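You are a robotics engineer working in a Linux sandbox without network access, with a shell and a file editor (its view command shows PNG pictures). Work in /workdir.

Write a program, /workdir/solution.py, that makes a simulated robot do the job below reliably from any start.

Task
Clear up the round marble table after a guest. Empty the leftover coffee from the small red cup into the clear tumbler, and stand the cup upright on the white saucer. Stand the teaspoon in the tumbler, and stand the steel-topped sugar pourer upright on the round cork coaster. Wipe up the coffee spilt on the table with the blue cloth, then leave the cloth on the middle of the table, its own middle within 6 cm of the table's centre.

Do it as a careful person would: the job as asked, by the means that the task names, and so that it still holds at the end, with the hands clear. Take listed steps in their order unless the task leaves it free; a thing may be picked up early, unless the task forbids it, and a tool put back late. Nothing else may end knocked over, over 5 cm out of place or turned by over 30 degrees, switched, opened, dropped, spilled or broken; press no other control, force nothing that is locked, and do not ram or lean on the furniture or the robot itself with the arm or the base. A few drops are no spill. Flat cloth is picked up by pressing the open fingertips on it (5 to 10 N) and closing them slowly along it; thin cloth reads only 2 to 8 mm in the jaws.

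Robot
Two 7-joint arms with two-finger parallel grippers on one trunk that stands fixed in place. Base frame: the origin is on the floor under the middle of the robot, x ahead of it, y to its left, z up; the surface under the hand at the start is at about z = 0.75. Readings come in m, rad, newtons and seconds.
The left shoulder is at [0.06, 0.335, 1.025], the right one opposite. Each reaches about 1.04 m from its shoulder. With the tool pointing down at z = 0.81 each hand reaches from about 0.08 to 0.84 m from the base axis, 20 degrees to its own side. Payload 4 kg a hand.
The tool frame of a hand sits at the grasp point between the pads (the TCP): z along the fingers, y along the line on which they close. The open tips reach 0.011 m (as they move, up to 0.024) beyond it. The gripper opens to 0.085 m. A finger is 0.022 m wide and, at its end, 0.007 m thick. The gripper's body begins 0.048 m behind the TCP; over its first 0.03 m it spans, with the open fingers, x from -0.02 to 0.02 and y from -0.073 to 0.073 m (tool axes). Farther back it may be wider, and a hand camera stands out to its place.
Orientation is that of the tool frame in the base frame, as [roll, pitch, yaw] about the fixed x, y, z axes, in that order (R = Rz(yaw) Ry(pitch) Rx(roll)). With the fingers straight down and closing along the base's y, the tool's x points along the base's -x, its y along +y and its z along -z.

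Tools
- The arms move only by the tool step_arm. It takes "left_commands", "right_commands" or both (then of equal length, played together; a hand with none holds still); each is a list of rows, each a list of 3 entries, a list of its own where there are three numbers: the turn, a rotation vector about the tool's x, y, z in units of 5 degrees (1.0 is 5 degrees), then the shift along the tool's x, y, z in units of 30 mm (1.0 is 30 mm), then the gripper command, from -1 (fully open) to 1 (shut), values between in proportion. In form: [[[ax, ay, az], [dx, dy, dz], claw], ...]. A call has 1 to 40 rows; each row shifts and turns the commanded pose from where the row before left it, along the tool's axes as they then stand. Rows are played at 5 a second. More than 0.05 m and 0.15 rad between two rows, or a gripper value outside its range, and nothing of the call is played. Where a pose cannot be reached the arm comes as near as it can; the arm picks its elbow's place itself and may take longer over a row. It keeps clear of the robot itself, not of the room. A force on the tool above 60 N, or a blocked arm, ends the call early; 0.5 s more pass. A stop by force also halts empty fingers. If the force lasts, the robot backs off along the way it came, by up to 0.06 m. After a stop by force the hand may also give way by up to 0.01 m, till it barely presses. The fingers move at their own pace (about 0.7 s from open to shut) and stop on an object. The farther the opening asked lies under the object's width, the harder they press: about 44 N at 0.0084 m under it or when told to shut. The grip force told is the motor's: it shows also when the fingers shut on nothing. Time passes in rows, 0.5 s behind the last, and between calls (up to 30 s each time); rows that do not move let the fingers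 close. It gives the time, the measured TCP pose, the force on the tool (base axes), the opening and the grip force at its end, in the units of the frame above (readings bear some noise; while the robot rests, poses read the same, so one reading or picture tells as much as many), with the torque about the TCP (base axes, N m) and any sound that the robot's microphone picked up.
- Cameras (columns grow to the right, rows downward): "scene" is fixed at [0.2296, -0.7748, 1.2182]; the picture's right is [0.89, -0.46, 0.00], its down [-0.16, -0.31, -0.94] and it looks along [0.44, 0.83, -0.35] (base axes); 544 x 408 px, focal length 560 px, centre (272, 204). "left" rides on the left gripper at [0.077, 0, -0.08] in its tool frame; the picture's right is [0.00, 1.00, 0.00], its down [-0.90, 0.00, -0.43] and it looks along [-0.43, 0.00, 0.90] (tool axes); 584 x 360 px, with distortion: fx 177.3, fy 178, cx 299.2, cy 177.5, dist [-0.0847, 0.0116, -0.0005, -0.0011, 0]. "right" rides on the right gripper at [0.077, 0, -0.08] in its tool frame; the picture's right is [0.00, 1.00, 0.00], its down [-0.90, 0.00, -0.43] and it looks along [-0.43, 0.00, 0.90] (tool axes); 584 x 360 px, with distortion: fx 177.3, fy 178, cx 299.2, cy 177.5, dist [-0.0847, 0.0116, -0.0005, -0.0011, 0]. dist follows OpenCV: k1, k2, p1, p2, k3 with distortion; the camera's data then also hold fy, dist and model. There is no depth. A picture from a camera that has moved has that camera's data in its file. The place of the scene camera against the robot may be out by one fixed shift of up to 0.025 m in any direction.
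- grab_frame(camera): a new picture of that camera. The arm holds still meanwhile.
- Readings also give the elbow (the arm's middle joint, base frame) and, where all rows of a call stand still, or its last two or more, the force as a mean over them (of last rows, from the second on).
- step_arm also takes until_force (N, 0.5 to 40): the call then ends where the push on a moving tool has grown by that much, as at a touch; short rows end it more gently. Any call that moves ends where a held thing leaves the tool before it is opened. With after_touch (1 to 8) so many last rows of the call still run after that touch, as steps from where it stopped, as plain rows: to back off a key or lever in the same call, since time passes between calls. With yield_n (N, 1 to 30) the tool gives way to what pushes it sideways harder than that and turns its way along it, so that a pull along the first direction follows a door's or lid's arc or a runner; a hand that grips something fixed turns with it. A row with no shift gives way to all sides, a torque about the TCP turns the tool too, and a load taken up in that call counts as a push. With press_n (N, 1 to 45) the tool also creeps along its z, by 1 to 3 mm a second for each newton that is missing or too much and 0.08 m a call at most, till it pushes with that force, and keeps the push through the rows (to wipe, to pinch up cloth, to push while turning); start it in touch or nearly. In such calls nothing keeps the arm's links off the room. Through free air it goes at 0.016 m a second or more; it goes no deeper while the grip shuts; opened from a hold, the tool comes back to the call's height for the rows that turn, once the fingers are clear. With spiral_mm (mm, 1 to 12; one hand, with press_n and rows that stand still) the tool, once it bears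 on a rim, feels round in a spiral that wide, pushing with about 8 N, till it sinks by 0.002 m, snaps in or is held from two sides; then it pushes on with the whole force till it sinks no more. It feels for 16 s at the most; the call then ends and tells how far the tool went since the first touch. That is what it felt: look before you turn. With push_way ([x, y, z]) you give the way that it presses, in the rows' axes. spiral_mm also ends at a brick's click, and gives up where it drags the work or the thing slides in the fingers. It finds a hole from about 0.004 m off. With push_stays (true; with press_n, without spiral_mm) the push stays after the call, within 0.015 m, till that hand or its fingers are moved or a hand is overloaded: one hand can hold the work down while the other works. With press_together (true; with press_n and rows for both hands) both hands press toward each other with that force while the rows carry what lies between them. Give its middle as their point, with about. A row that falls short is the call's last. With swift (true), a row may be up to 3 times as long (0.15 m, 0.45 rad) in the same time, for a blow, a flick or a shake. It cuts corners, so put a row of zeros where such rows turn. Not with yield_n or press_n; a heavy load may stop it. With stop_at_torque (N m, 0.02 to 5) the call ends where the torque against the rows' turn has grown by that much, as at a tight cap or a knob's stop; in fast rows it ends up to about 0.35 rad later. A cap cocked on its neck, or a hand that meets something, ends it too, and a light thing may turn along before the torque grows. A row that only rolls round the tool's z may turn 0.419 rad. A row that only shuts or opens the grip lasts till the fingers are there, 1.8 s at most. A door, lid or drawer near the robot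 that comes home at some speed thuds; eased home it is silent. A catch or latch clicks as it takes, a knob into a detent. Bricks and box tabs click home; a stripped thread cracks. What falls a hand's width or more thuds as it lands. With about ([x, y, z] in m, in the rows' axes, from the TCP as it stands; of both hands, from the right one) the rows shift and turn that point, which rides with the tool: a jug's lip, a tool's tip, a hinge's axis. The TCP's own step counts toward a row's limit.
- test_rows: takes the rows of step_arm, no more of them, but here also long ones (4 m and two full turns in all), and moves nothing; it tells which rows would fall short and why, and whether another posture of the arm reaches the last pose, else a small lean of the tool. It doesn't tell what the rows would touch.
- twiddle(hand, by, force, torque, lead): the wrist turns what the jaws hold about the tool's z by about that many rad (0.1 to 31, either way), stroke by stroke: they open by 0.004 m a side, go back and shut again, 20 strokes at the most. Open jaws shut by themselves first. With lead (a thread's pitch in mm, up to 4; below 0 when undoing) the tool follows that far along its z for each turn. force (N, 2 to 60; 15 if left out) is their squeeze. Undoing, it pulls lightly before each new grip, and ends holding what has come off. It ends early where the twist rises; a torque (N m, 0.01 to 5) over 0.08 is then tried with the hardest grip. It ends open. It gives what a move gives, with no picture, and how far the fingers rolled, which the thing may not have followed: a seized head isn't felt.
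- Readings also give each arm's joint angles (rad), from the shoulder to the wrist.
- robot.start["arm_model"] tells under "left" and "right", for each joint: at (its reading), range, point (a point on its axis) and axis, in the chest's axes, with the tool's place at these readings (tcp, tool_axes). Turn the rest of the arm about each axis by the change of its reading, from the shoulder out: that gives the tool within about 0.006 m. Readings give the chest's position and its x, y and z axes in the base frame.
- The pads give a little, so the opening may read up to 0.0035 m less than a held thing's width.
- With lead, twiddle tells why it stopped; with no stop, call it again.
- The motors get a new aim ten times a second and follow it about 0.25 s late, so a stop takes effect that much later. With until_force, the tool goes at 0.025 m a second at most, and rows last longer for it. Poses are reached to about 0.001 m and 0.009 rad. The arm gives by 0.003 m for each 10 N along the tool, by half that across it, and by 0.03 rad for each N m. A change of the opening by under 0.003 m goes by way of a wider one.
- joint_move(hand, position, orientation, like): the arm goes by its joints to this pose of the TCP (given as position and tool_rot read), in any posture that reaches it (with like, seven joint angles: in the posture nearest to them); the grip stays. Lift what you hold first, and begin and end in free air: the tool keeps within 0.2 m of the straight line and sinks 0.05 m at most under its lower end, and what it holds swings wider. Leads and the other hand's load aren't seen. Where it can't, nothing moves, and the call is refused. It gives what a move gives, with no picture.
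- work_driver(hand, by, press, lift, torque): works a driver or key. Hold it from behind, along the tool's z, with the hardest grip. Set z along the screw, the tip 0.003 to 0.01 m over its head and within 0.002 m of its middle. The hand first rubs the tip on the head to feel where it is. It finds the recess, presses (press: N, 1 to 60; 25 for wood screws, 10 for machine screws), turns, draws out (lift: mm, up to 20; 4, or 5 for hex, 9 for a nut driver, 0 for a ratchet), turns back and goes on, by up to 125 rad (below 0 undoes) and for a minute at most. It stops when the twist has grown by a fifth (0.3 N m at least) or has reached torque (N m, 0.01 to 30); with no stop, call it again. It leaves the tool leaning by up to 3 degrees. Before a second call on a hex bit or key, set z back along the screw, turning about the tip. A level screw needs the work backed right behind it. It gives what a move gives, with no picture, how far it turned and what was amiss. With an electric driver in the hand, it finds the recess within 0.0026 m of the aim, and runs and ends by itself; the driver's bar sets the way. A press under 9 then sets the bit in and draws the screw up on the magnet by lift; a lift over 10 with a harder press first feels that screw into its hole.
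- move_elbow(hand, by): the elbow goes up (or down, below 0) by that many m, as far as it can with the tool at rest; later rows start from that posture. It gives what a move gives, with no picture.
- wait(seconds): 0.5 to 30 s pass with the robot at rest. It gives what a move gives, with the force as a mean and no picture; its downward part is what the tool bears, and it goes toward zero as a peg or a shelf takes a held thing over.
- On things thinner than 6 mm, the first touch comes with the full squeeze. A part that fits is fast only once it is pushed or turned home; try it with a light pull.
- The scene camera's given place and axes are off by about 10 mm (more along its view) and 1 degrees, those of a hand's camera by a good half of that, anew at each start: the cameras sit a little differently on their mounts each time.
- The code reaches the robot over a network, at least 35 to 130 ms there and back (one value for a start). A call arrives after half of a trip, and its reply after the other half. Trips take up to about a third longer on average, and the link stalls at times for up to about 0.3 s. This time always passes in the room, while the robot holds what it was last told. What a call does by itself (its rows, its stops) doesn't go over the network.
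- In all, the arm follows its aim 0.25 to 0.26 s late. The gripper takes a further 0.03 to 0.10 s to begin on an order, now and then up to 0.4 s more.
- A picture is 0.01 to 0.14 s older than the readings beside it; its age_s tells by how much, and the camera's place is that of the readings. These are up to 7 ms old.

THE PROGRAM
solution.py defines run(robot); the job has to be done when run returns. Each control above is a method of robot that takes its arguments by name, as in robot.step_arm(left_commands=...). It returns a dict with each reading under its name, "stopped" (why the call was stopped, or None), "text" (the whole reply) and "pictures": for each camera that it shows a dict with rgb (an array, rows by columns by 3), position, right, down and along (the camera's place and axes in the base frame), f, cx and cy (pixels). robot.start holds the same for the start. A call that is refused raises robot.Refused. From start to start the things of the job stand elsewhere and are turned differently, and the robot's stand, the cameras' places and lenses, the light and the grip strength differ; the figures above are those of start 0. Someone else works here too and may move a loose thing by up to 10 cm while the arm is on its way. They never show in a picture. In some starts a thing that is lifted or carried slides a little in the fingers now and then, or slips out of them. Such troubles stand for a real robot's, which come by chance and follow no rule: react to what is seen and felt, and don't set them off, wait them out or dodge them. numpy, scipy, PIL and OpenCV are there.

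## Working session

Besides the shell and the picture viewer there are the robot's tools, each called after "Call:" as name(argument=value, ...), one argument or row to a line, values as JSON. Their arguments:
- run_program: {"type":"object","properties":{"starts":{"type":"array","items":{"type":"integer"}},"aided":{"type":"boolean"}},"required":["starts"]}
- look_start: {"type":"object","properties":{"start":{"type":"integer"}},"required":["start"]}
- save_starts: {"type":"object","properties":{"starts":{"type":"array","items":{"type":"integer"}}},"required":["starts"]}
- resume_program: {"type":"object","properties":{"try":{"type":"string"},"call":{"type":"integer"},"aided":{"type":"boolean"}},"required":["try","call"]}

Start 0 reads:
time_s: 0.0
left_position: [0.4258, 0.1736, 1.1284]
left_tool_rot: [-3.141, 0.0, 3.142]
left_wrist_force: [-0.2, -0.7, 0.2]
left_moment: [-0.02, -0.02, 0.0]
left_gripper_width: 0.0851
left_gripper_force: 0.0
left_joint angles: [0.016, 0.236, -0.513, 1.356, 0.115, 1.58, 2.627]
left_elbow: [0.1562, 0.3365, 1.434]
right_position: [0.434, -0.1523, 1.138]
right_tool_rot: [3.141, 0.001, 3.141]
right_wrist_force: [0.0, 0.0, -0.2]
right_moment: [-0.02, 0.01, 0.02]
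right_gripper_width: 0.0855
right_gripper_force: 0.0
right_joint angles: [-0.012, 0.3, -0.656, 1.271, 0.182, 1.63, 2.529]
right_elbow: [0.1796, -0.3406, 1.43]
chest position: [-0.0002, -0.0002, 1.0248]
chest axes: [[1.0, -0.0002, 0.0], [0.0002, 1.0, 0.0], [0.0, 0.0, 1.0]]
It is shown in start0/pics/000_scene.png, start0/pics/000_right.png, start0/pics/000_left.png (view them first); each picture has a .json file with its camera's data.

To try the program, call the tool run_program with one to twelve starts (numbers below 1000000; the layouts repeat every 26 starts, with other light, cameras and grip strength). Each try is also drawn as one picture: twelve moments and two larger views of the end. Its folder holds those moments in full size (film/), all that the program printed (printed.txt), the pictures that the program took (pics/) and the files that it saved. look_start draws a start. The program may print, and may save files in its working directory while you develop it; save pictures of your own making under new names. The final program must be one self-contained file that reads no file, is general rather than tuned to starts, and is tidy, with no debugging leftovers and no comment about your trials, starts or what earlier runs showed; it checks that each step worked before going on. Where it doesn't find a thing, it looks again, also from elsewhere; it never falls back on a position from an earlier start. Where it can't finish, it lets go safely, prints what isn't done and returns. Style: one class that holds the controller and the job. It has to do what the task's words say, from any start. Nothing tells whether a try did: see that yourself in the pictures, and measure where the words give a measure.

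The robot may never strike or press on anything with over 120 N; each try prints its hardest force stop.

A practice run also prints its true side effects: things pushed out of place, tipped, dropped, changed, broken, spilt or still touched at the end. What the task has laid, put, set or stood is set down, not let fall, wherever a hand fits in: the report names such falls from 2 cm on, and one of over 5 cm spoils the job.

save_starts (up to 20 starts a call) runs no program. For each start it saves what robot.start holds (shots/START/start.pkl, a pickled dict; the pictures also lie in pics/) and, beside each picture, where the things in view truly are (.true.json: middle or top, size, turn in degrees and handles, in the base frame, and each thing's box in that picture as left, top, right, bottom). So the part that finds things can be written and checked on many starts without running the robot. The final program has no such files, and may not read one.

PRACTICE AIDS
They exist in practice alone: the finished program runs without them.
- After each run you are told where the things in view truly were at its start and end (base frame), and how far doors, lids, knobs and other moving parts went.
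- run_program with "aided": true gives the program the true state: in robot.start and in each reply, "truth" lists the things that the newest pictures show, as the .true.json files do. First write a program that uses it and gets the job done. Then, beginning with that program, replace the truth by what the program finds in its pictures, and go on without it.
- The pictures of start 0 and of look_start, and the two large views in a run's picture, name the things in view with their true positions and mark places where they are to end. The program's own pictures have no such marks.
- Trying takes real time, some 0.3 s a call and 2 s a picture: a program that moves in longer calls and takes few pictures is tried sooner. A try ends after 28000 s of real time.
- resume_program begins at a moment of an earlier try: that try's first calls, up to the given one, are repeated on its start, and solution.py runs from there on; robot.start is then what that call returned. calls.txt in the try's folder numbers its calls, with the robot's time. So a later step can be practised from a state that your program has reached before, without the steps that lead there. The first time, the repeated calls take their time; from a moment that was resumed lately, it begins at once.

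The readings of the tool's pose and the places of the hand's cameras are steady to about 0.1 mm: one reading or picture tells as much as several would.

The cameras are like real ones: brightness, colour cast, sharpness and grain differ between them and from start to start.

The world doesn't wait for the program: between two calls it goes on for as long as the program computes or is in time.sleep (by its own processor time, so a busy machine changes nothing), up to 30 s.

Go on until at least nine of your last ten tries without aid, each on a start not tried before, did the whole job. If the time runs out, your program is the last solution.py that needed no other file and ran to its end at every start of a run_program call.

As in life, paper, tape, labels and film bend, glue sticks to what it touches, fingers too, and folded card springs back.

```bash
cd /workdir; ls -laR . | head -50; cat start0/pics/*.json; nproc; free -g; python3 -c "import cv2, scipy, numpy; print(cv2.__version__, scipy.__version__, numpy.__version__)"; python3 --version; pip list 2>/dev/null
```

```text
.:
total 16
drwxr-xr-x  4 agent agent 4096 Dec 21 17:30 .
drwxr-xr-x 22 root  root  4096 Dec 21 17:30 ..
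drwxr-xr-x  2 agent agent 4096 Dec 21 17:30 pics
drwxr-xr-x  3 agent agent 4096 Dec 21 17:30 start0

./pics:
total 8
drwxr-xr-x 2 agent agent 4096 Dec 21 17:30 .
drwxr-xr-x 4 agent agent 4096 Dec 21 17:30 ..

./start0:
total 12
drwxr-xr-x 3 agent agent 4096 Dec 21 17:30 .
drwxr-xr-x 4 agent agent 4096 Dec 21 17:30 ..
drwxr-xr-x 2 agent agent 4096 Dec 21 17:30 pics

./start0/pics:
total 832
drwxr-xr-x 2 agent agent   4096 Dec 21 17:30 .
drwxr-xr-x 3 agent agent   4096 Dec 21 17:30 ..
-rw-r--r-- 1 agent agent    275 Jan  1  1970 000_left.json
-rw-r--r-- 1 agent agent 269317 Jan  1  1970 000_left.png
-rw-r--r-- 1 agent agent    275 Jan  1  1970 000_right.json
-rw-r--r-- 1 agent agent 269663 Jan  1  1970 000_right.png
-rw-r--r-- 1 agent agent    199 Jan  1  1970 000_scene.json
-rw-r--r-- 1 agent agent 288946 Jan  1  1970 000_scene.png
{"position": [0.3492, 0.1736, 1.2078], "right": [0.0013, 1.0, 0.0015], "down": [0.9031, -0.0018, 0.4293], "along": [0.4293, 0.0009, -0.9031], "f": 177.3, "cx": 299.2, "cy": 177.5, "fy": 178.0, "dist": [-0.0847, 0.0116, -0.0005, -0.0011, 0], "model": "radial", "age_s": 0.045}{"position": [0.3579, -0.154, 1.2183], "right": [0.0011, 1.0, 0.0013], "down": [0.9032, -0.0016, 0.4292], "along": [0.4292, 0.0006, -0.9032], "f": 177.3, "cx": 299.2, "cy": 177.5, "fy": 178.0, "dist": [-0.0847, 0.0116, -0.0005, -0.0011, 0], "model": "radial", "age_s": 0.014}{"position": [0.2296, -0.7748, 1.2182], "right": [0.8855, -0.4647, 0.0], "down": [-0.1618, -0.3084, -0.9374], "along": [0.4356, 0.8301, -0.3482], "f": 560.5, "cx": 272.0, "cy": 204.0, "age_s": 0.023}2
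               total        used        free      shared  buff/cache   available
Mem:               3           0           3           0           0           3
Swap:              0           0           0
4.12.0 1.16.1 2.3.5
Python 3.13.15
```

View /workdir/start0/pics/000_scene.png

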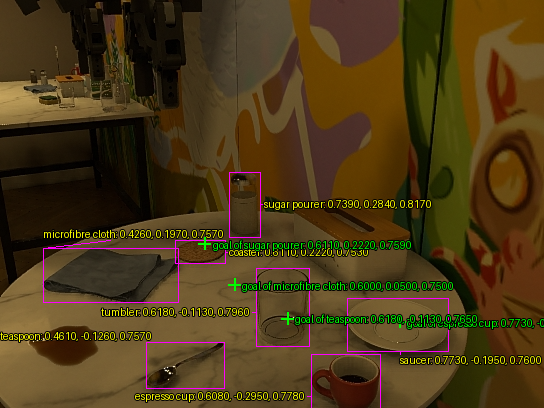

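View /workdir/start0/pics/000_right.png

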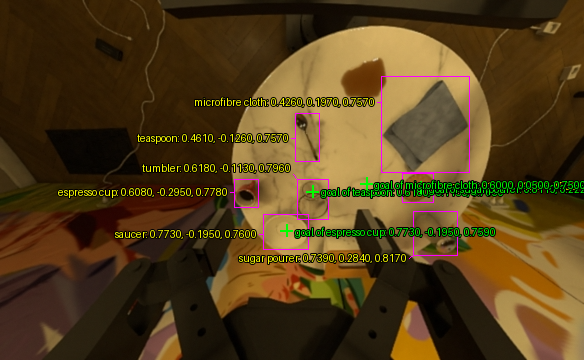

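View /workdir/start0/pics/000_left.png

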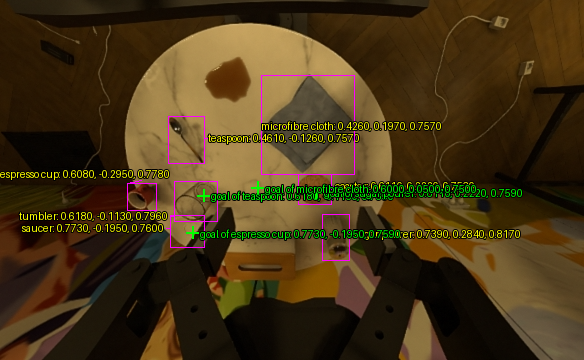

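Call:
save_starts(
  starts=[0,1,2,3,4,5,6,7,8,9,10,11,12],
)

```text
shots/0: start.pkl, pics/000_scene.true.json, pics/000_right.true.json, pics/000_left.true.json
shots/1: start.pkl, pics/000_scene.true.json, pics/000_right.true.json, pics/000_left.true.json
shots/2: start.pkl, pics/000_scene.true.json, pics/000_right.true.json, pics/000_left.true.json
shots/3: start.pkl, pics/000_scene.true.json, pics/000_right.true.json, pics/000_left.true.json
shots/4: start.pkl, pics/000_scene.true.json, pics/000_right.true.json, pics/000_left.true.json
shots/5: start.pkl, pics/000_scene.true.json, pics/000_right.true.json, pics/000_left.true.json
shots/6: start.pkl, pics/000_scene.true.json, pics/000_right.true.json, pics/000_left.true.json
shots/7: start.pkl, pics/000_scene.true.json, pics/000_right.true.json, pics/000_left.true.json
shots/8: start.pkl, pics/000_scene.true.json, pics/000_right.true.json, pics/000_left.true.json
shots/9: start.pkl, pics/000_scene.true.json, pics/000_right.true.json, pics/000_left.true.json
shots/10: start.pkl, pics/000_scene.true.json, pics/000_right.true.json, pics/000_left.true.json
shots/11: start.pkl, pics/000_scene.true.json, pics/000_right.true.json, pics/000_left.true.json
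shots/12: start.pkl, pics/000_scene.true.json, pics/000_right.true.json, pics/000_left.true.json
```

```bash
cd /workdir; ls -R shots/0; cat shots/0/pics/000_left.true.json; echo; cat shots/0/pics/000_scene.true.json; echo; python3 -c "
import pickle
s=pickle.load(open('shots/0/start.pkl','rb'))
for k,v in s.items():
    if k=='pictures':
        for c,p in v.items(): print(c,{a:(b.shape if a=='rgb' else b) for a,b in p.items()})
    else: print(k,':',v)
"
```

```text
shots/0:
pics
start.pkl

shots/0/pics:
000_left.json
000_left.png
000_left.true.json
000_right.json
000_right.png
000_right.true.json
000_scene.json
000_scene.png
000_scene.true.json
{"time_s": 0.0, "things": [{"name": "espresso cup", "centre": [0.608, -0.295, 0.778], "size": [0.084, 0.06, 0.056], "yaw": 150.0, "tilt": 0, "foot_top_z": [0.75, 0.806], "handles": [[0.575, -0.276, 0.787]], "box": [127, 183, 156, 210]}, {"name": "tumbler", "centre": [0.618, -0.113, 0.796], "size": [0.08, 0.078, 0.092], "yaw": 118.0, "tilt": 0, "foot_top_z": [0.75, 0.842], "box": [174, 181, 217, 221]}, {"name": "saucer", "centre": [0.773, -0.195, 0.76], "size": [0.15, 0.148, 0.02], "yaw": -6.0, "tilt": 0, "foot_top_z": [0.75, 0.77], "box": [170, 215, 204, 247]}, {"name": "teaspoon", "centre": [0.461, -0.126, 0.757], "size": [0.14, 0.029, 0.014], "yaw": -157.0, "tilt": 0, "foot_top_z": [0.75, 0.764], "handles": [[0.479, -0.118, 0.757]], "box": [168, 116, 204, 163]}, {"name": "sugar pourer", "centre": [0.739, 0.284, 0.817], "size": [0.068, 0.068, 0.135], "yaw": -174.0, "tilt": 0, "foot_top_z": [0.75, 0.885], "box": [322, 214, 349, 260]}, {"name": "coaster", "centre": [0.611, 0.222, 0.753], "size": [0.1, 0.1, 0.006], "yaw": 6.0, "tilt": 0, "foot_top_z": [0.75, 0.756], "box": [298, 174, 331, 204]}, {"name": "microfibre cloth", "centre":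 [0.426, 0.197, 0.757], "corners": [[0.552, 0.184, 0.757], [0.416, 0.312, 0.757], [0.308, 0.2, 0.763], [0.451, 0.076, 0.753]], "top_z": 0.778, "box": [261, 75, 354, 174]}, {"name": "round marble table", "top": [0.603, 0.05, 0.75], "size": [0.55, 0.55], "yaw": -90.0}]}
{"time_s": 0.0, "things": [{"name": "espresso cup", "centre": [0.608, -0.295, 0.778], "size": [0.084, 0.06, 0.056], "yaw": 150.0, "tilt": 0, "foot_top_z": [0.75, 0.806], "handles": [[0.575, -0.276, 0.787]], "box": [311, 354, 380, 408]}, {"name": "tumbler", "centre": [0.618, -0.113, 0.796], "size": [0.08, 0.078, 0.092], "yaw": 118.0, "tilt": 0, "foot_top_z": [0.75, 0.842], "box": [256, 268, 309, 346]}, {"name": "saucer", "centre": [0.773, -0.195, 0.76], "size": [0.15, 0.148, 0.02], "yaw": -6.0, "tilt": 0, "foot_top_z": [0.75, 0.77], "box": [347, 298, 448, 351]}, {"name": "teaspoon", "centre": [0.461, -0.126, 0.757], "size": [0.14, 0.029, 0.014], "yaw": -157.0, "tilt": 0, "foot_top_z": [0.75, 0.764], "handles": [[0.479, -0.118, 0.757]], "box": [146, 342, 224, 388]}, {"name": "sugar pourer", "centre": [0.739, 0.284, 0.817], "size": [0.068, 0.068, 0.135], "yaw": -174.0, "tilt": 0, "foot_top_z": [0.75, 0.885], "box": [229, 172, 260, 237]}, {"name": "coaster", "centre": [0.611, 0.222, 0.753], "size": [0.1, 0.1, 0.006], "yaw": 6.0, "tilt": 0, "foot_top_z": [0.75, 0.756], "box": [175, 240, 225, 263]}, {"name": "microfibre cloth", "centre": [0.426, 0.197, 0.757], "corners": [[0.552, 0.184, 0.757], [0.416, 0.312, 0.757], [0.308, 0.2, 0.763], [0.451, 0.076, 0.753]], "top_z": 0.778, "box": [43, 248, 178, 302]}, {"name": "round marble table", "top": [0.603, 0.05, 0.75], "size": [0.55, 0.55], "yaw": -90.0}]}
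stopped : None
text : time_s: 0.0
left_position: [0.4258, 0.1736, 1.1284]
left_tool_rot: [-3.141, 0.0, 3.142]
left_wrist_force: [-0.2, -0.7, 0.2]
left_moment: [-0.02, -0.02, 0.0]
left_gripper_width: 0.0851
left_gripper_force: 0.0
left_joint angles: [0.016, 0.236, -0.513, 1.356, 0.115, 1.58, 2.627]
left_elbow: [0.1562, 0.3365, 1.434]
right_position: [0.434, -0.1523, 1.138]
right_tool_rot: [3.141, 0.001, 3.141]
right_wrist_force: [0.0, 0.0, -0.2]
right_moment: [-0.02, 0.01, 0.02]
right_gripper_width: 0.0855
right_gripper_force: 0.0
right_joint angles: [-0.012, 0.3, -0.656, 1.271, 0.182, 1.63, 2.529]
right_elbow: [0.1796, -0.3406, 1.43]
chest position: [-0.0002, -0.0002, 1.0248]
chest axes: [[1.0, -0.0002, 0.0], [0.0002, 1.0, 0.0], [0.0, 0.0, 1.0]]
time_s : 0.0
left_position : [0.4258, 0.1736, 1.1284]
left_tool_rot : [-3.141, 0.0, 3.142]
left_wrist_force : [-0.2, -0.7, 0.2]
left_moment : [-0.02, -0.02, 0.0]
left_gripper_width : 0.0851
left_gripper_force : 0.0
left_joint angles : [0.016, 0.236, -0.513, 1.356, 0.115, 1.58, 2.627]
left_elbow : [0.1562, 0.3365, 1.434]
right_position : [0.434, -0.1523, 1.138]
right_tool_rot : [3.141, 0.001, 3.141]
right_wrist_force : [0.0, 0.0, -0.2]
right_moment : [-0.02, 0.01, 0.02]
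right_gripper_width : 0.0855
right_gripper_force : 0.0
right_joint angles : [-0.012, 0.3, -0.656, 1.271, 0.182, 1.63, 2.529]
right_elbow : [0.1796, -0.3406, 1.43]
chest position : [-0.0002, -0.0002, 1.0248]
chest axes : [[1.0, -0.0002, 0.0], [0.0002, 1.0, 0.0], [0.0, 0.0, 1.0]]
scene {'position': array([ 0.2296, -0.7748,  1.2182]), 'right': array([ 0.8855, -0.4647,  0.    ]), 'down': array([-0.1618, -0.3084, -0.9374]), 'along': array([ 0.4356,  0.8301, -0.3482]), 'f': 560.5, 'cx': 272.0, 'cy': 204.0, 'age_s': 0.023, 'rgb': (408, 544, 3)}
right {'position': array([ 0.3579, -0.154 ,  1.2183]), 'right': array([0.0011, 1.    , 0.0013]), 'down': array([ 0.9032, -0.0016,  0.4292]), 'along': array([ 4.292e-01,  6.000e-04, -9.032e-01]), 'f': 177.3, 'cx': 299.2, 'cy': 177.5, 'fy': 178.0, 'dist': array([-0.0847,  0.0116, -0.0005, -0.0011,  0.    ]), 'model': 'radial', 'age_s': 0.014, 'rgb': (360, 584, 3)}
left {'position': array([0.3492, 0.1736, 1.2078]), 'right': array([0.0013, 1.    , 0.0015]), 'down': array([ 0.9031, -0.0018,  0.4293]), 'along': array([ 4.293e-01,  9.000e-04, -9.031e-01]), 'f': 177.3, 'cx': 299.2, 'cy': 177.5, 'fy': 178.0, 'dist': array([-0.0847,  0.0116, -0.0005, -0.0011,  0.    ]), 'model': 'radial', 'age_s': 0.045, 'rgb': (360, 584, 3)}
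arm_model : {'left': {'at': [0.01571, 0.23579, -0.51225, 1.35612, 0.11484, 1.579, 2.62672], 'range': [[-3.05433, 3.05433], [-2.19911, 2.19911], [-3.05433, 3.05433], [0.03491, 2.53073], [-3.05433, 3.05433], [-2.04204, 2.04204], [-3.05433, 3.05433]], 'point': [[0.06, 0.33, -0.1284], [0.0601, 0.3354, 0.0], [0.1093, 0.341, 0.2046], [0.1553, 0.3347, 0.4099], [0.3336, 0.2265, 0.4123], [0.4257, 0.1742, 0.4132], [0.4256, 0.174, 0.2457]], 'axis': [[0.0, 0.0, -1.0], [0.0157, 0.9999, 0.0], [0.2335, -0.0037, 0.9723], [0.4902, 0.864, -0.1145], [0.8702, -0.4926, 0.0083], [0.4927, 0.8702, 0.0001], [0.0001, 0.0, -1.0]], 'slides': [False, False, False, False, False, False, False], 'tcp': [0.4256, 0.174, 0.1037], 'tool_axes': [[-1.0, 0.0002, -0.0001], [0.0002, 1.0, 0.0], [0.0001, 0.0, -1.0]]}, 'right': {'at': [-0.01152, 0.30055, -0.65642, 1.27043, 0.18204, 1.62926, 2.52916], 'range': [[-3.05433, 3.05433], [-2.19911, 2.19911], [-3.05433, 3.05433], [0.03491, 2.53073], [-3.05433, 3.05433], [-2.04204, 2.04204], [-3.05433, 3.05433]], 'point': [[0.06, -0.33, -0.1284], [0.0599, -0.3354, 0.0], [0.1222, -0.3425, 0.2009], [0.1808, -0.3381, 0.403], [0.3474, -0.2134, 0.4164], [0.4339, -0.1525, 0.4226], [0.4338, -0.1524, 0.2552]], 'axis': [[0.0, 0.0, 1.0], [0.0115, 0.9999, 0.0], [-0.2961, 0.0034, -0.9552], [-0.5738, 0.7988, 0.1807], [-0.817, -0.5736, -0.0586], [-0.5746, 0.8184, 0.0], [-0.0001, -0.0001, 1.0]], 'slides': [False, False, False, False, False, False, False], 'tcp': [0.4338, -0.1524, 0.1131], 'tool_axes': [[-1.0, 0.0003, -0.0001], [0.0003, 1.0, 0.0001], [0.0001, 0.0001, -1.0]]}}
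```

```bash
cd /workdir; mkdir -p tools view; cat > tools/mont.py <<'E'
import sys,cv2,numpy as np
def mont(files,cols,out,scale=1.0,gain=1.0):
    ims=[cv2.imread(f) for f in files]
    h=max(i.shape[0] for i in ims);w=max(i.shape[1] for i in ims)
    rows=(len(ims)+cols-1)//cols
    M=np.zeros((rows*h,cols*w,3),np.uint8)
    for k,i in enumerate(ims):
        if gain!=1: i=np.clip(i.astype(float)*gain,0,255).astype(np.uint8)
        i=i.copy()
        cv2.putText(i,files[k][-32:],(3,12),0,0.4,(0,255,0),1)
        M[k//cols*h:k//cols*h+i.shape[0],k%cols*w:k%cols*w+i.shape[1]]=i
    if scale!=1: M=cv2.resize(M,None,fx=scale,fy=scale,interpolation=cv2.INTER_AREA if scale<1 else cv2.INTER_CUBIC)
    cv2.imwrite(out,M)
if __name__=='__main__':
    mont(sys.argv[4:],int(sys.argv[2]),sys.argv[1],float(sys.argv[3]))
E
python3 tools/mont.py view/a.png 3 1 shots/{0,1,2,3,4,5,6,7,8}/pics/000_scene.png
python3 tools/mont.py view/b.png 3 1 shots/{0,1,2,3,4,5,6,7,8}/pics/000_left.png
cat > tools/truth.py <<'E'
import json,glob,sys
def truth(s):
    d={}
    for c in ('scene','left','right'):
        for t in json.load(open(f'/workdir/shots/{s}/pics/000_{c}.true.json'))['things']:
            d[t['name']]=t
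    return d
if __name__=='__main__':
  for s in sys.argv[1:]:
    d=truth(s)
    print(s)
    for n,t in d.items():
        print('   ',n,{k:v for k,v in t.items() if k not in('name','box','tilt','foot_top_z')})
E
python3 tools/truth.py 1 2 3 4 5
```

```text
1
    espresso cup {'centre': [0.55, -0.228, 0.778], 'size': [0.084, 0.06, 0.056], 'yaw': -134.0, 'handles': [[0.524, -0.256, 0.787]]}
    tumbler {'centre': [0.407, -0.092, 0.796], 'size': [0.08, 0.078, 0.092], 'yaw': -21.0}
    saucer {'centre': [0.829, -0.15, 0.76], 'size': [0.15, 0.148, 0.02], 'yaw': 91.0}
    teaspoon {'centre': [0.625, 0.014, 0.757], 'size': [0.14, 0.029, 0.014], 'yaw': 165.0, 'handles': [[0.644, 0.009, 0.757]]}
    sugar pourer {'centre': [0.776, 0.341, 0.817], 'size': [0.068, 0.068, 0.135], 'yaw': 20.0}
    coaster {'centre': [0.676, 0.219, 0.753], 'size': [0.1, 0.1, 0.006], 'yaw': -173.0}
    microfibre cloth {'centre': [0.476, 0.247, 0.757], 'corners': [[0.602, 0.234, 0.757], [0.466, 0.362, 0.757], [0.358, 0.25, 0.763], [0.501, 0.126, 0.753]], 'top_z': 0.778}
    round marble table {'top': [0.653, 0.1, 0.75], 'size': [0.55, 0.55], 'yaw': -90.0}
2
    espresso cup {'centre': [0.634, -0.175, 0.778], 'size': [0.084, 0.06, 0.056], 'yaw': -125.0, 'handles': [[0.611, -0.206, 0.787]]}
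    tumbler {'centre': [0.518, 0.043, 0.796], 'size': [0.08, 0.078, 0.092], 'yaw': -151.0}
    saucer {'centre': [0.685, -0.026, 0.76], 'size': [0.15, 0.148, 0.02], 'yaw': -176.0}
    teaspoon {'centre': [0.484, -0.103, 0.757], 'size': [0.14, 0.029, 0.014], 'yaw': 137.0, 'handles': [[0.498, -0.116, 0.757]]}
    sugar pourer {'centre': [0.785, 0.439, 0.817], 'size': [0.068, 0.068, 0.135], 'yaw': -5.0}
    coaster {'centre': [0.723, 0.198, 0.753], 'size': [0.1, 0.1, 0.006], 'yaw': -50.0}
    microfibre cloth {'centre': [0.476, 0.247, 0.757], 'corners': [[0.602, 0.234, 0.757], [0.466, 0.362, 0.757], [0.358, 0.25, 0.763], [0.501, 0.126, 0.753]], 'top_z': 0.778}
    round marble table {'top': [0.653, 0.1, 0.75], 'size': [0.55, 0.55], 'yaw': -90.0}
3
    espresso cup {'centre': [0.588, -0.256, 0.778], 'size': [0.084, 0.06, 0.056], 'yaw': -130.0, 'handles': [[0.563, -0.285, 0.787]]}
    tumbler {'centre': [0.573, -0.111, 0.796], 'size': [0.08, 0.078, 0.092], 'yaw': -50.0}
    saucer {'centre': [0.826, -0.163, 0.76], 'size': [0.15, 0.148, 0.02], 'yaw': 3.0}
    teaspoon {'centre': [0.326, -0.079, 0.757], 'size': [0.14, 0.029, 0.014], 'yaw': 11.0, 'handles': [[0.307, -0.083, 0.757]]}
    sugar pourer {'centre': [0.606, 0.218, 0.817], 'size': [0.068, 0.068, 0.135], 'yaw': 81.0}
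    coaster {'centre': [0.872, 0.249, 0.753], 'size': [0.1, 0.1, 0.006], 'yaw': 84.0}
    microfibre cloth {'centre': [0.426, 0.197, 0.757], 'corners': [[0.552, 0.184, 0.757], [0.416, 0.312, 0.757], [0.308, 0.2, 0.763], [0.451, 0.076, 0.753]], 'top_z': 0.778}
    round marble table {'top': [0.603, 0.05, 0.75], 'size': [0.55, 0.55], 'yaw': -90.0}
4
    espresso cup {'centre': [0.56, -0.219, 0.778], 'size': [0.084, 0.06, 0.056], 'yaw': 151.0, 'handles': [[0.527, -0.2, 0.787]]}
    tumbler {'centre': [0.525, 0.02, 0.796], 'size': [0.08, 0.078, 0.092], 'yaw': 153.0}
    saucer {'centre': [0.736, -0.184, 0.76], 'size': [0.15, 0.148, 0.02], 'yaw': -169.0}
    teaspoon {'centre': [0.384, -0.136, 0.757], 'size': [0.14, 0.029, 0.014], 'yaw': -163.0, 'handles': [[0.402, -0.13, 0.757]]}
    sugar pourer {'centre': [0.61, 0.323, 0.817], 'size': [0.068, 0.068, 0.135], 'yaw': -61.0}
    coaster {'centre': [0.688, 0.148, 0.753], 'size': [0.1, 0.1, 0.006], 'yaw': 74.0}
    microfibre cloth {'centre': [0.426, 0.197, 0.757], 'corners': [[0.552, 0.184, 0.757], [0.416, 0.312, 0.757], [0.308, 0.2, 0.763], [0.451, 0.076, 0.753]], 'top_z': 0.778}
    round marble table {'top': [0.603, 0.05, 0.75], 'size': [0.55, 0.55], 'yaw': -90.0}
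5
    espresso cup {'centre': [0.548, -0.243, 0.778], 'size': [0.084, 0.06, 0.056], 'yaw': -56.0, 'handles': [[0.569, -0.275, 0.787]]}
    tumbler {'centre': [0.513, 0.018, 0.796], 'size': [0.08, 0.078, 0.092], 'yaw': -85.0}
    saucer {'centre': [0.801, -0.217, 0.76], 'size': [0.15, 0.148, 0.02], 'yaw': -104.0}
    teaspoon {'centre': [0.515, -0.073, 0.757], 'size': [0.14, 0.029, 0.014], 'yaw': -10.0, 'handles': [[0.496, -0.07, 0.757]]}
    sugar pourer {'centre': [0.77, 0.341, 0.817], 'size': [0.068, 0.068, 0.135], 'yaw': -176.0}
    coaster {'centre': [0.843, 0.247, 0.753], 'size': [0.1, 0.1, 0.006], 'yaw': -3.0}
    microfibre cloth {'centre': [0.476, 0.197, 0.757], 'corners': [[0.602, 0.184, 0.757], [0.466, 0.312, 0.757], [0.358, 0.2, 0.763], [0.501, 0.076, 0.753]], 'top_z': 0.778}
    round marble table {'top': [0.653, 0.05, 0.75], 'size': [0.55, 0.55], 'yaw': -90.0}
```

View /workdir/view/a.png

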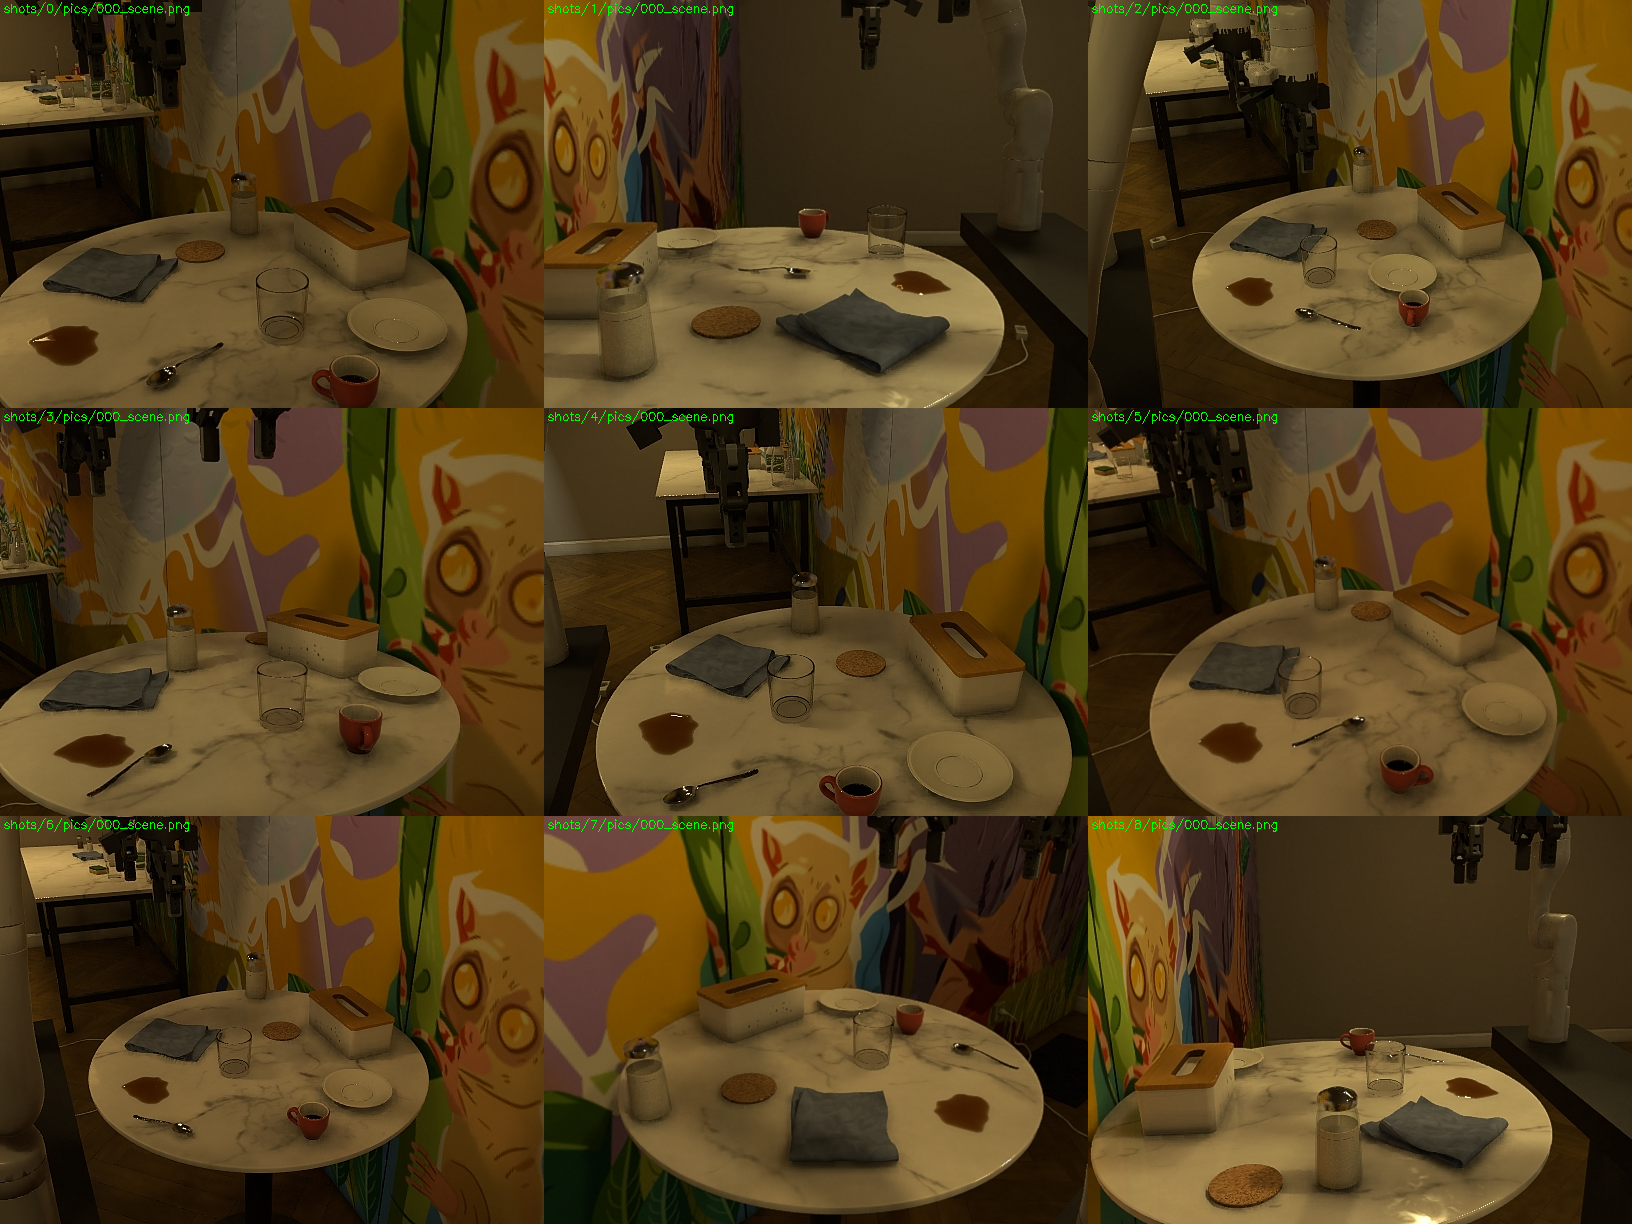

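View /workdir/view/b.png

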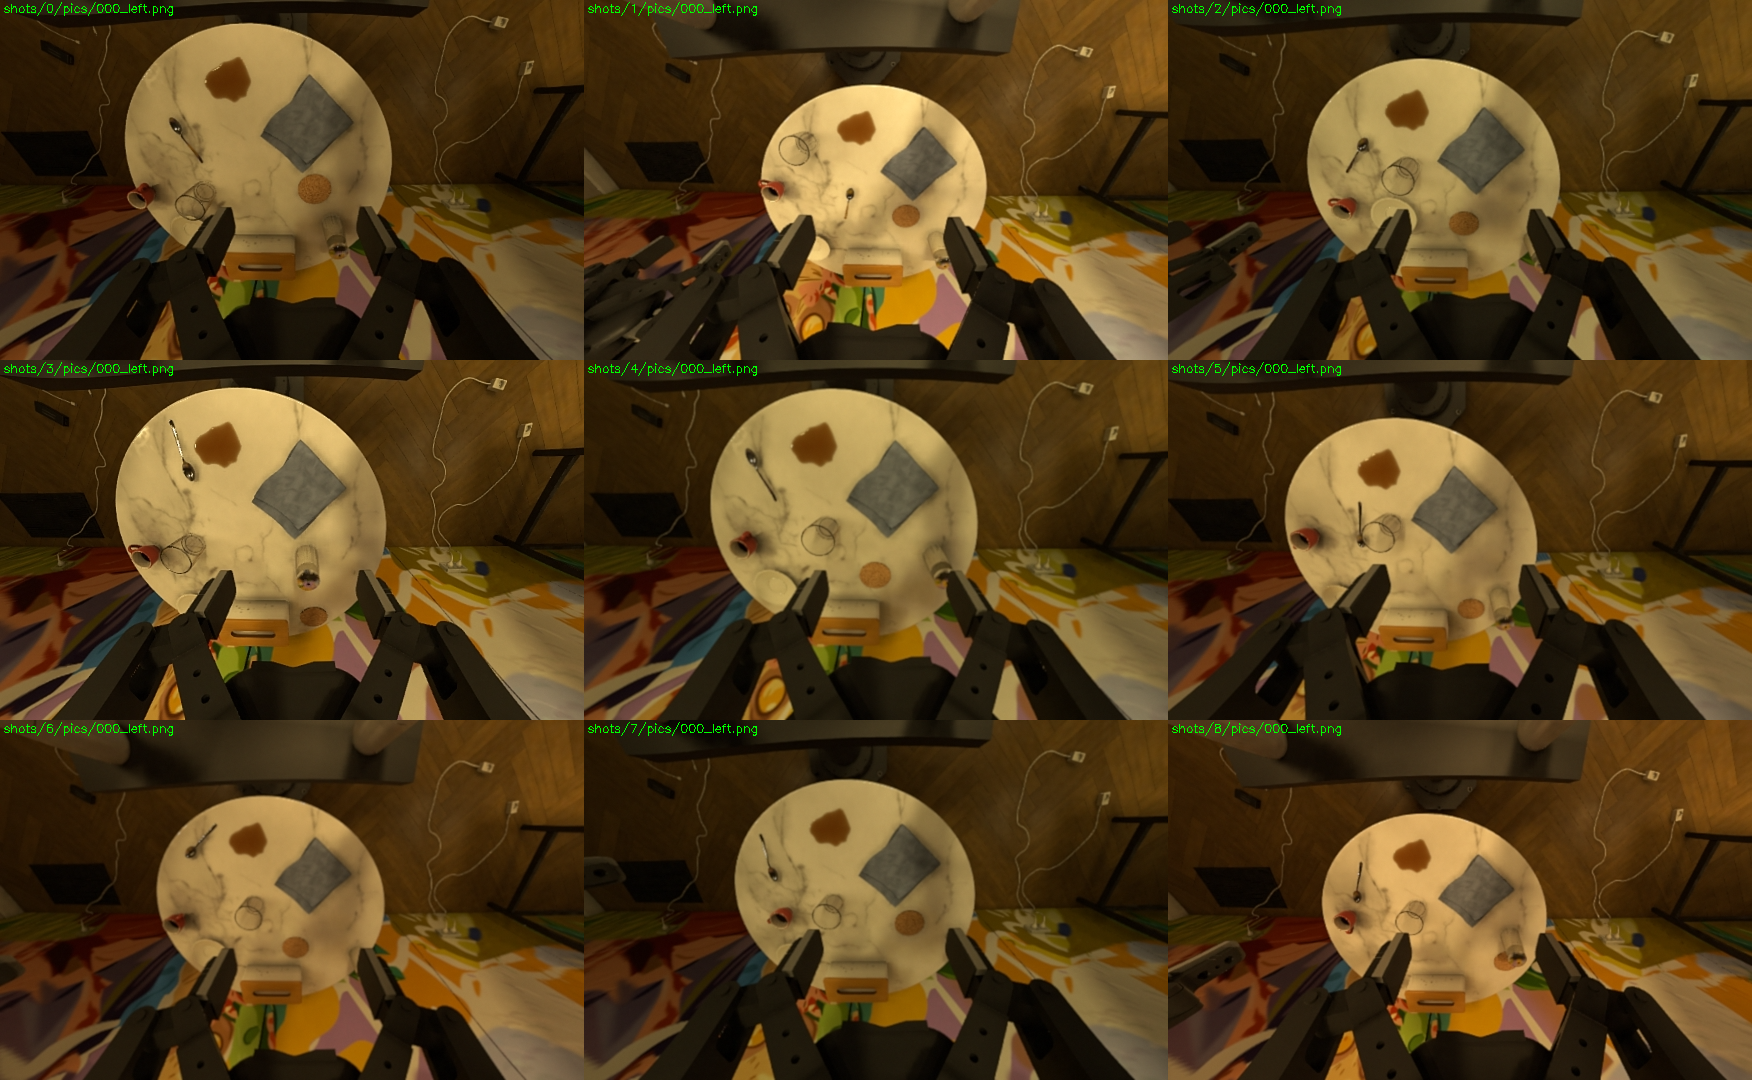

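```bash
cd /workdir; cat > tools/lay.py <<'E'
import sys,pickle,numpy as np,cv2
sys.path.insert(0,'tools')
from truth import truth
S=[int(a) for a in sys.argv[1:]]
tiles=[]
for s in S:
    d=truth(s); st=pickle.load(open(f'shots/{s}/start.pkl','rb'))
    T=d['round marble table']['top']
    print(s,'table',T,'L',st['left_position'],st['left_tool_rot'],'R',st['right_position'],st['right_tool_rot'],'scene',st['pictures']['scene']['position'],st['pictures']['scene']['f'], 'chest',st['chest position'])
    p=st['pictures']['left']; print('     ',p['f'],p['cx'],p['cy'],p['dist'],p['rgb'].shape, st['pictures']['scene']['rgb'].shape, st['pictures']['scene'].get('dist'))
    im=np.full((400,400,3),255,np.uint8)
    P=lambda x,y:(int(200-(y-T[1])*450),int(200-(x-T[0])*450))
    cv2.circle(im,P(T[0],T[1]),int(.39*450),(0,0,0))
    for n,t in d.items():
        if 'corners' in t: cv2.polylines(im,[np.array([P(c[0],c[1]) for c in t['corners']])],True,(255,0,0))
        elif 'centre' in t:
            c=t['centre']
            if n=='teaspoon':
                a=np.radians(t['yaw']);u=np.array([np.cos(a),np.sin(a)])*.07
                cv2.line(im,P(c[0]-u[0],c[1]-u[1]),P(c[0]+u[0],c[1]+u[1]),(0,0,0),2); cv2.circle(im,P(c[0]+u[0]*.7,c[1]+u[1]*.7),6,(0,0,0))
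            else:
                cv2.circle(im,P(c[0],c[1]),int(t['size'][1]*225),(0,0,255) if 'cup' in n else (0,100,0)); cv2.putText(im,n[:4],P(c[0],c[1]+.03),0,.35,(0,0,0))
            for h in t.get('handles',[]): cv2.circle(im,P(h[0],h[1]),3,(255,0,255),-1)
    cv2.putText(im,f'{s} {T[:2]}',(5,15),0,.5,(0,0,0))
    tiles.append(im)
while len(tiles)%5: tiles.append(np.zeros_like(im))
cv2.imwrite('view/a.png',np.vstack([np.hstack(tiles[i:i+5]) for i in range(0,len(tiles),5)]))
E
python3 tools/lay.py 0 1 2 3 4 5 6 7 8 9 10 11 12
```

```text
0 table [0.603, 0.05, 0.75] L [0.4258, 0.1736, 1.1284] [-3.141, 0.0, 3.142] R [0.434, -0.1523, 1.138] [3.141, 0.001, 3.141] scene [ 0.2296 -0.7748  1.2182] 560.5 chest [-0.0002, -0.0002, 1.0248]
      177.3 299.2 177.5 [-0.0847  0.0116 -0.0005 -0.0011  0.    ] (360, 584, 3) (408, 544, 3) None
1 table [0.653, 0.1, 0.75] L [0.3499, 0.1381, 1.1884] [3.142, 0.0, 3.142] R [0.4466, -0.1097, 1.1244] [-3.142, 0.0, 3.141] scene [0.5261 0.952  1.0969] 537.9 chest [0.0001, -0.0, 1.0248]
      177.3 299.2 177.5 [-0.0847  0.0116 -0.0005 -0.0011  0.    ] (360, 584, 3) (408, 544, 3) None
2 table [0.653, 0.1, 0.75] L [0.4091, 0.2103, 1.1249] [-3.14, 0.002, -3.141] R [0.4541, -0.0722, 1.0932] [-3.141, 0.0, 3.142] scene [ 0.1923 -0.9561  1.4468] 560.5 chest [-0.0, 0.0001, 1.0249]
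      177.3 299.2 177.5 [-0.0847  0.0116 -0.0005 -0.0011  0.    ] (360, 584, 3) (408, 544, 3) None
3 table [0.603, 0.05, 0.75] L [0.4166, 0.1948, 1.1139] [-3.14, 0.002, -3.141] R [0.4173, -0.1933, 1.1572] [3.141, 0.0, 3.141] scene [ 0.0216 -0.6365  1.1051] 515.3 chest [-0.0001, 0.0, 1.0246]
      177.3 299.2 177.5 [-0.0847  0.0116 -0.0005 -0.0011  0.    ] (360, 584, 3) (408, 544, 3) None
4 table [0.603, 0.05, 0.75] L [0.4241, 0.1779, 1.1211] [3.141, 0.0, -3.142] R [0.435, -0.149, 1.1354] [3.141, 0.0, -3.141] scene [ 0.4221 -0.7452  1.279 ] 529.9 chest [0.0002, 0.0, 1.0249]
      177.3 299.2 177.5 [-0.0847  0.0116 -0.0005 -0.0011  0.    ] (360, 584, 3) (408, 544, 3) None
5 table [0.653, 0.05, 0.75] L [0.4031, 0.2215, 1.1342] [-3.141, 0.0, -3.141] R [0.3585, -0.1143, 1.1975] [-3.142, 0.0, 3.141] scene [ 0.1492 -0.6637  1.3379] 509.4 chest [0.0002, -0.0, 1.0247]
      177.3 299.2 177.5 [-0.0847  0.0116 -0.0005 -0.0011  0.    ] (360, 584, 3) (408, 544, 3) None
6 table [0.603, 0.05, 0.75] L [0.3432, 0.1537, 1.1912] [-3.141, 0.0, -3.141] R [0.3547, -0.1257, 1.1939] [-3.141, 0.0, -3.142] scene [ 0.1237 -1.0087  1.4216] 560.5 chest [0.0, 0.0002, 1.0248]
      177.3 299.2 177.5 [-0.0847  0.0116 -0.0005 -0.0011  0.    ] (360, 584, 3) (408, 544, 3) None
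7 table [0.653, 0.1, 0.75] L [0.4133, 0.2015, 1.1672] [-3.14, 0.002, 3.142] R [0.3679, -0.0789, 1.1327] [-3.141, 0.0, -3.141] scene [0.0039 0.7223 1.2305] 506.8 chest [-0.0001, 0.0, 1.0247]
      177.3 299.2 177.5 [-0.0847  0.0116 -0.0005 -0.0011  0.    ] (360, 584, 3) (408, 544, 3) None
8 table [0.653, 0.05, 0.75] L [0.3347, 0.1721, 1.177] [3.142, 0.0, -3.142] R [0.3634, -0.0966, 1.1577] [3.141, 0.0, 3.141] scene [0.6568 0.9611 1.1253] 516.9 chest [-0.0002, -0.0, 1.0248]
      177.3 299.2 177.5 [-0.0847  0.0116 -0.0005 -0.0011  0.    ] (360, 584, 3) (408, 544, 3) None
9 table [0.703, 0.05, 0.75] L [0.3368, 0.1673, 1.1895] [-3.142, 0.0, -3.142] R [0.4372, -0.1432, 1.1426] [3.142, 0.002, 3.14] scene [ 0.7428 -0.8297  1.1738] 499.1 chest [-0.0002, -0.0002, 1.0247]
      177.3 299.2 177.5 [-0.0847  0.0116 -0.0005 -0.0011  0.    ] (360, 584, 3) (408, 544, 3) None
10 table [0.603, 0.0, 0.75] L [0.3635, 0.0964, 1.1413] [3.141, 0.0, 3.141] R [0.4146, -0.199, 1.1513] [3.14, 0.002, 3.141] scene [ 0.1886 -0.8183  1.1108] 486.4 chest [-0.0, -0.0, 1.025]
      177.3 299.2 177.5 [-0.0847  0.0116 -0.0005 -0.0011  0.    ] (360, 584, 3) (408, 544, 3) None
11 table [0.703, 0.05, 0.75] L [0.4086, 0.2105, 1.1709] [-3.14, 0.002, -3.141] R [0.4271, -0.1708, 1.1161] [-3.142, 0.0, -3.141] scene [ 0.1418 -0.5552  1.2877] 477.4 chest [-0.0001, -0.0001, 1.0248]
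      177.3 299.2 177.5 [-0.0847  0.0116 -0.0005 -0.0011  0.    ] (360, 584, 3) (408, 544, 3) None
12 table [0.603, 0.0, 0.75] L [0.3611, 0.1051, 1.1591] [-3.141, 0.0, -3.141] R [0.335, -0.1707, 1.1894] [3.142, 0.0, 3.142] scene [ 0.8145 -0.8173  1.2617] 448.6 chest [-0.0001, -0.0, 1.0246]
      177.3 299.2 177.5 [-0.0847  0.0116 -0.0005 -0.0011  0.    ] (360, 584, 3) (408, 544, 3) None
```

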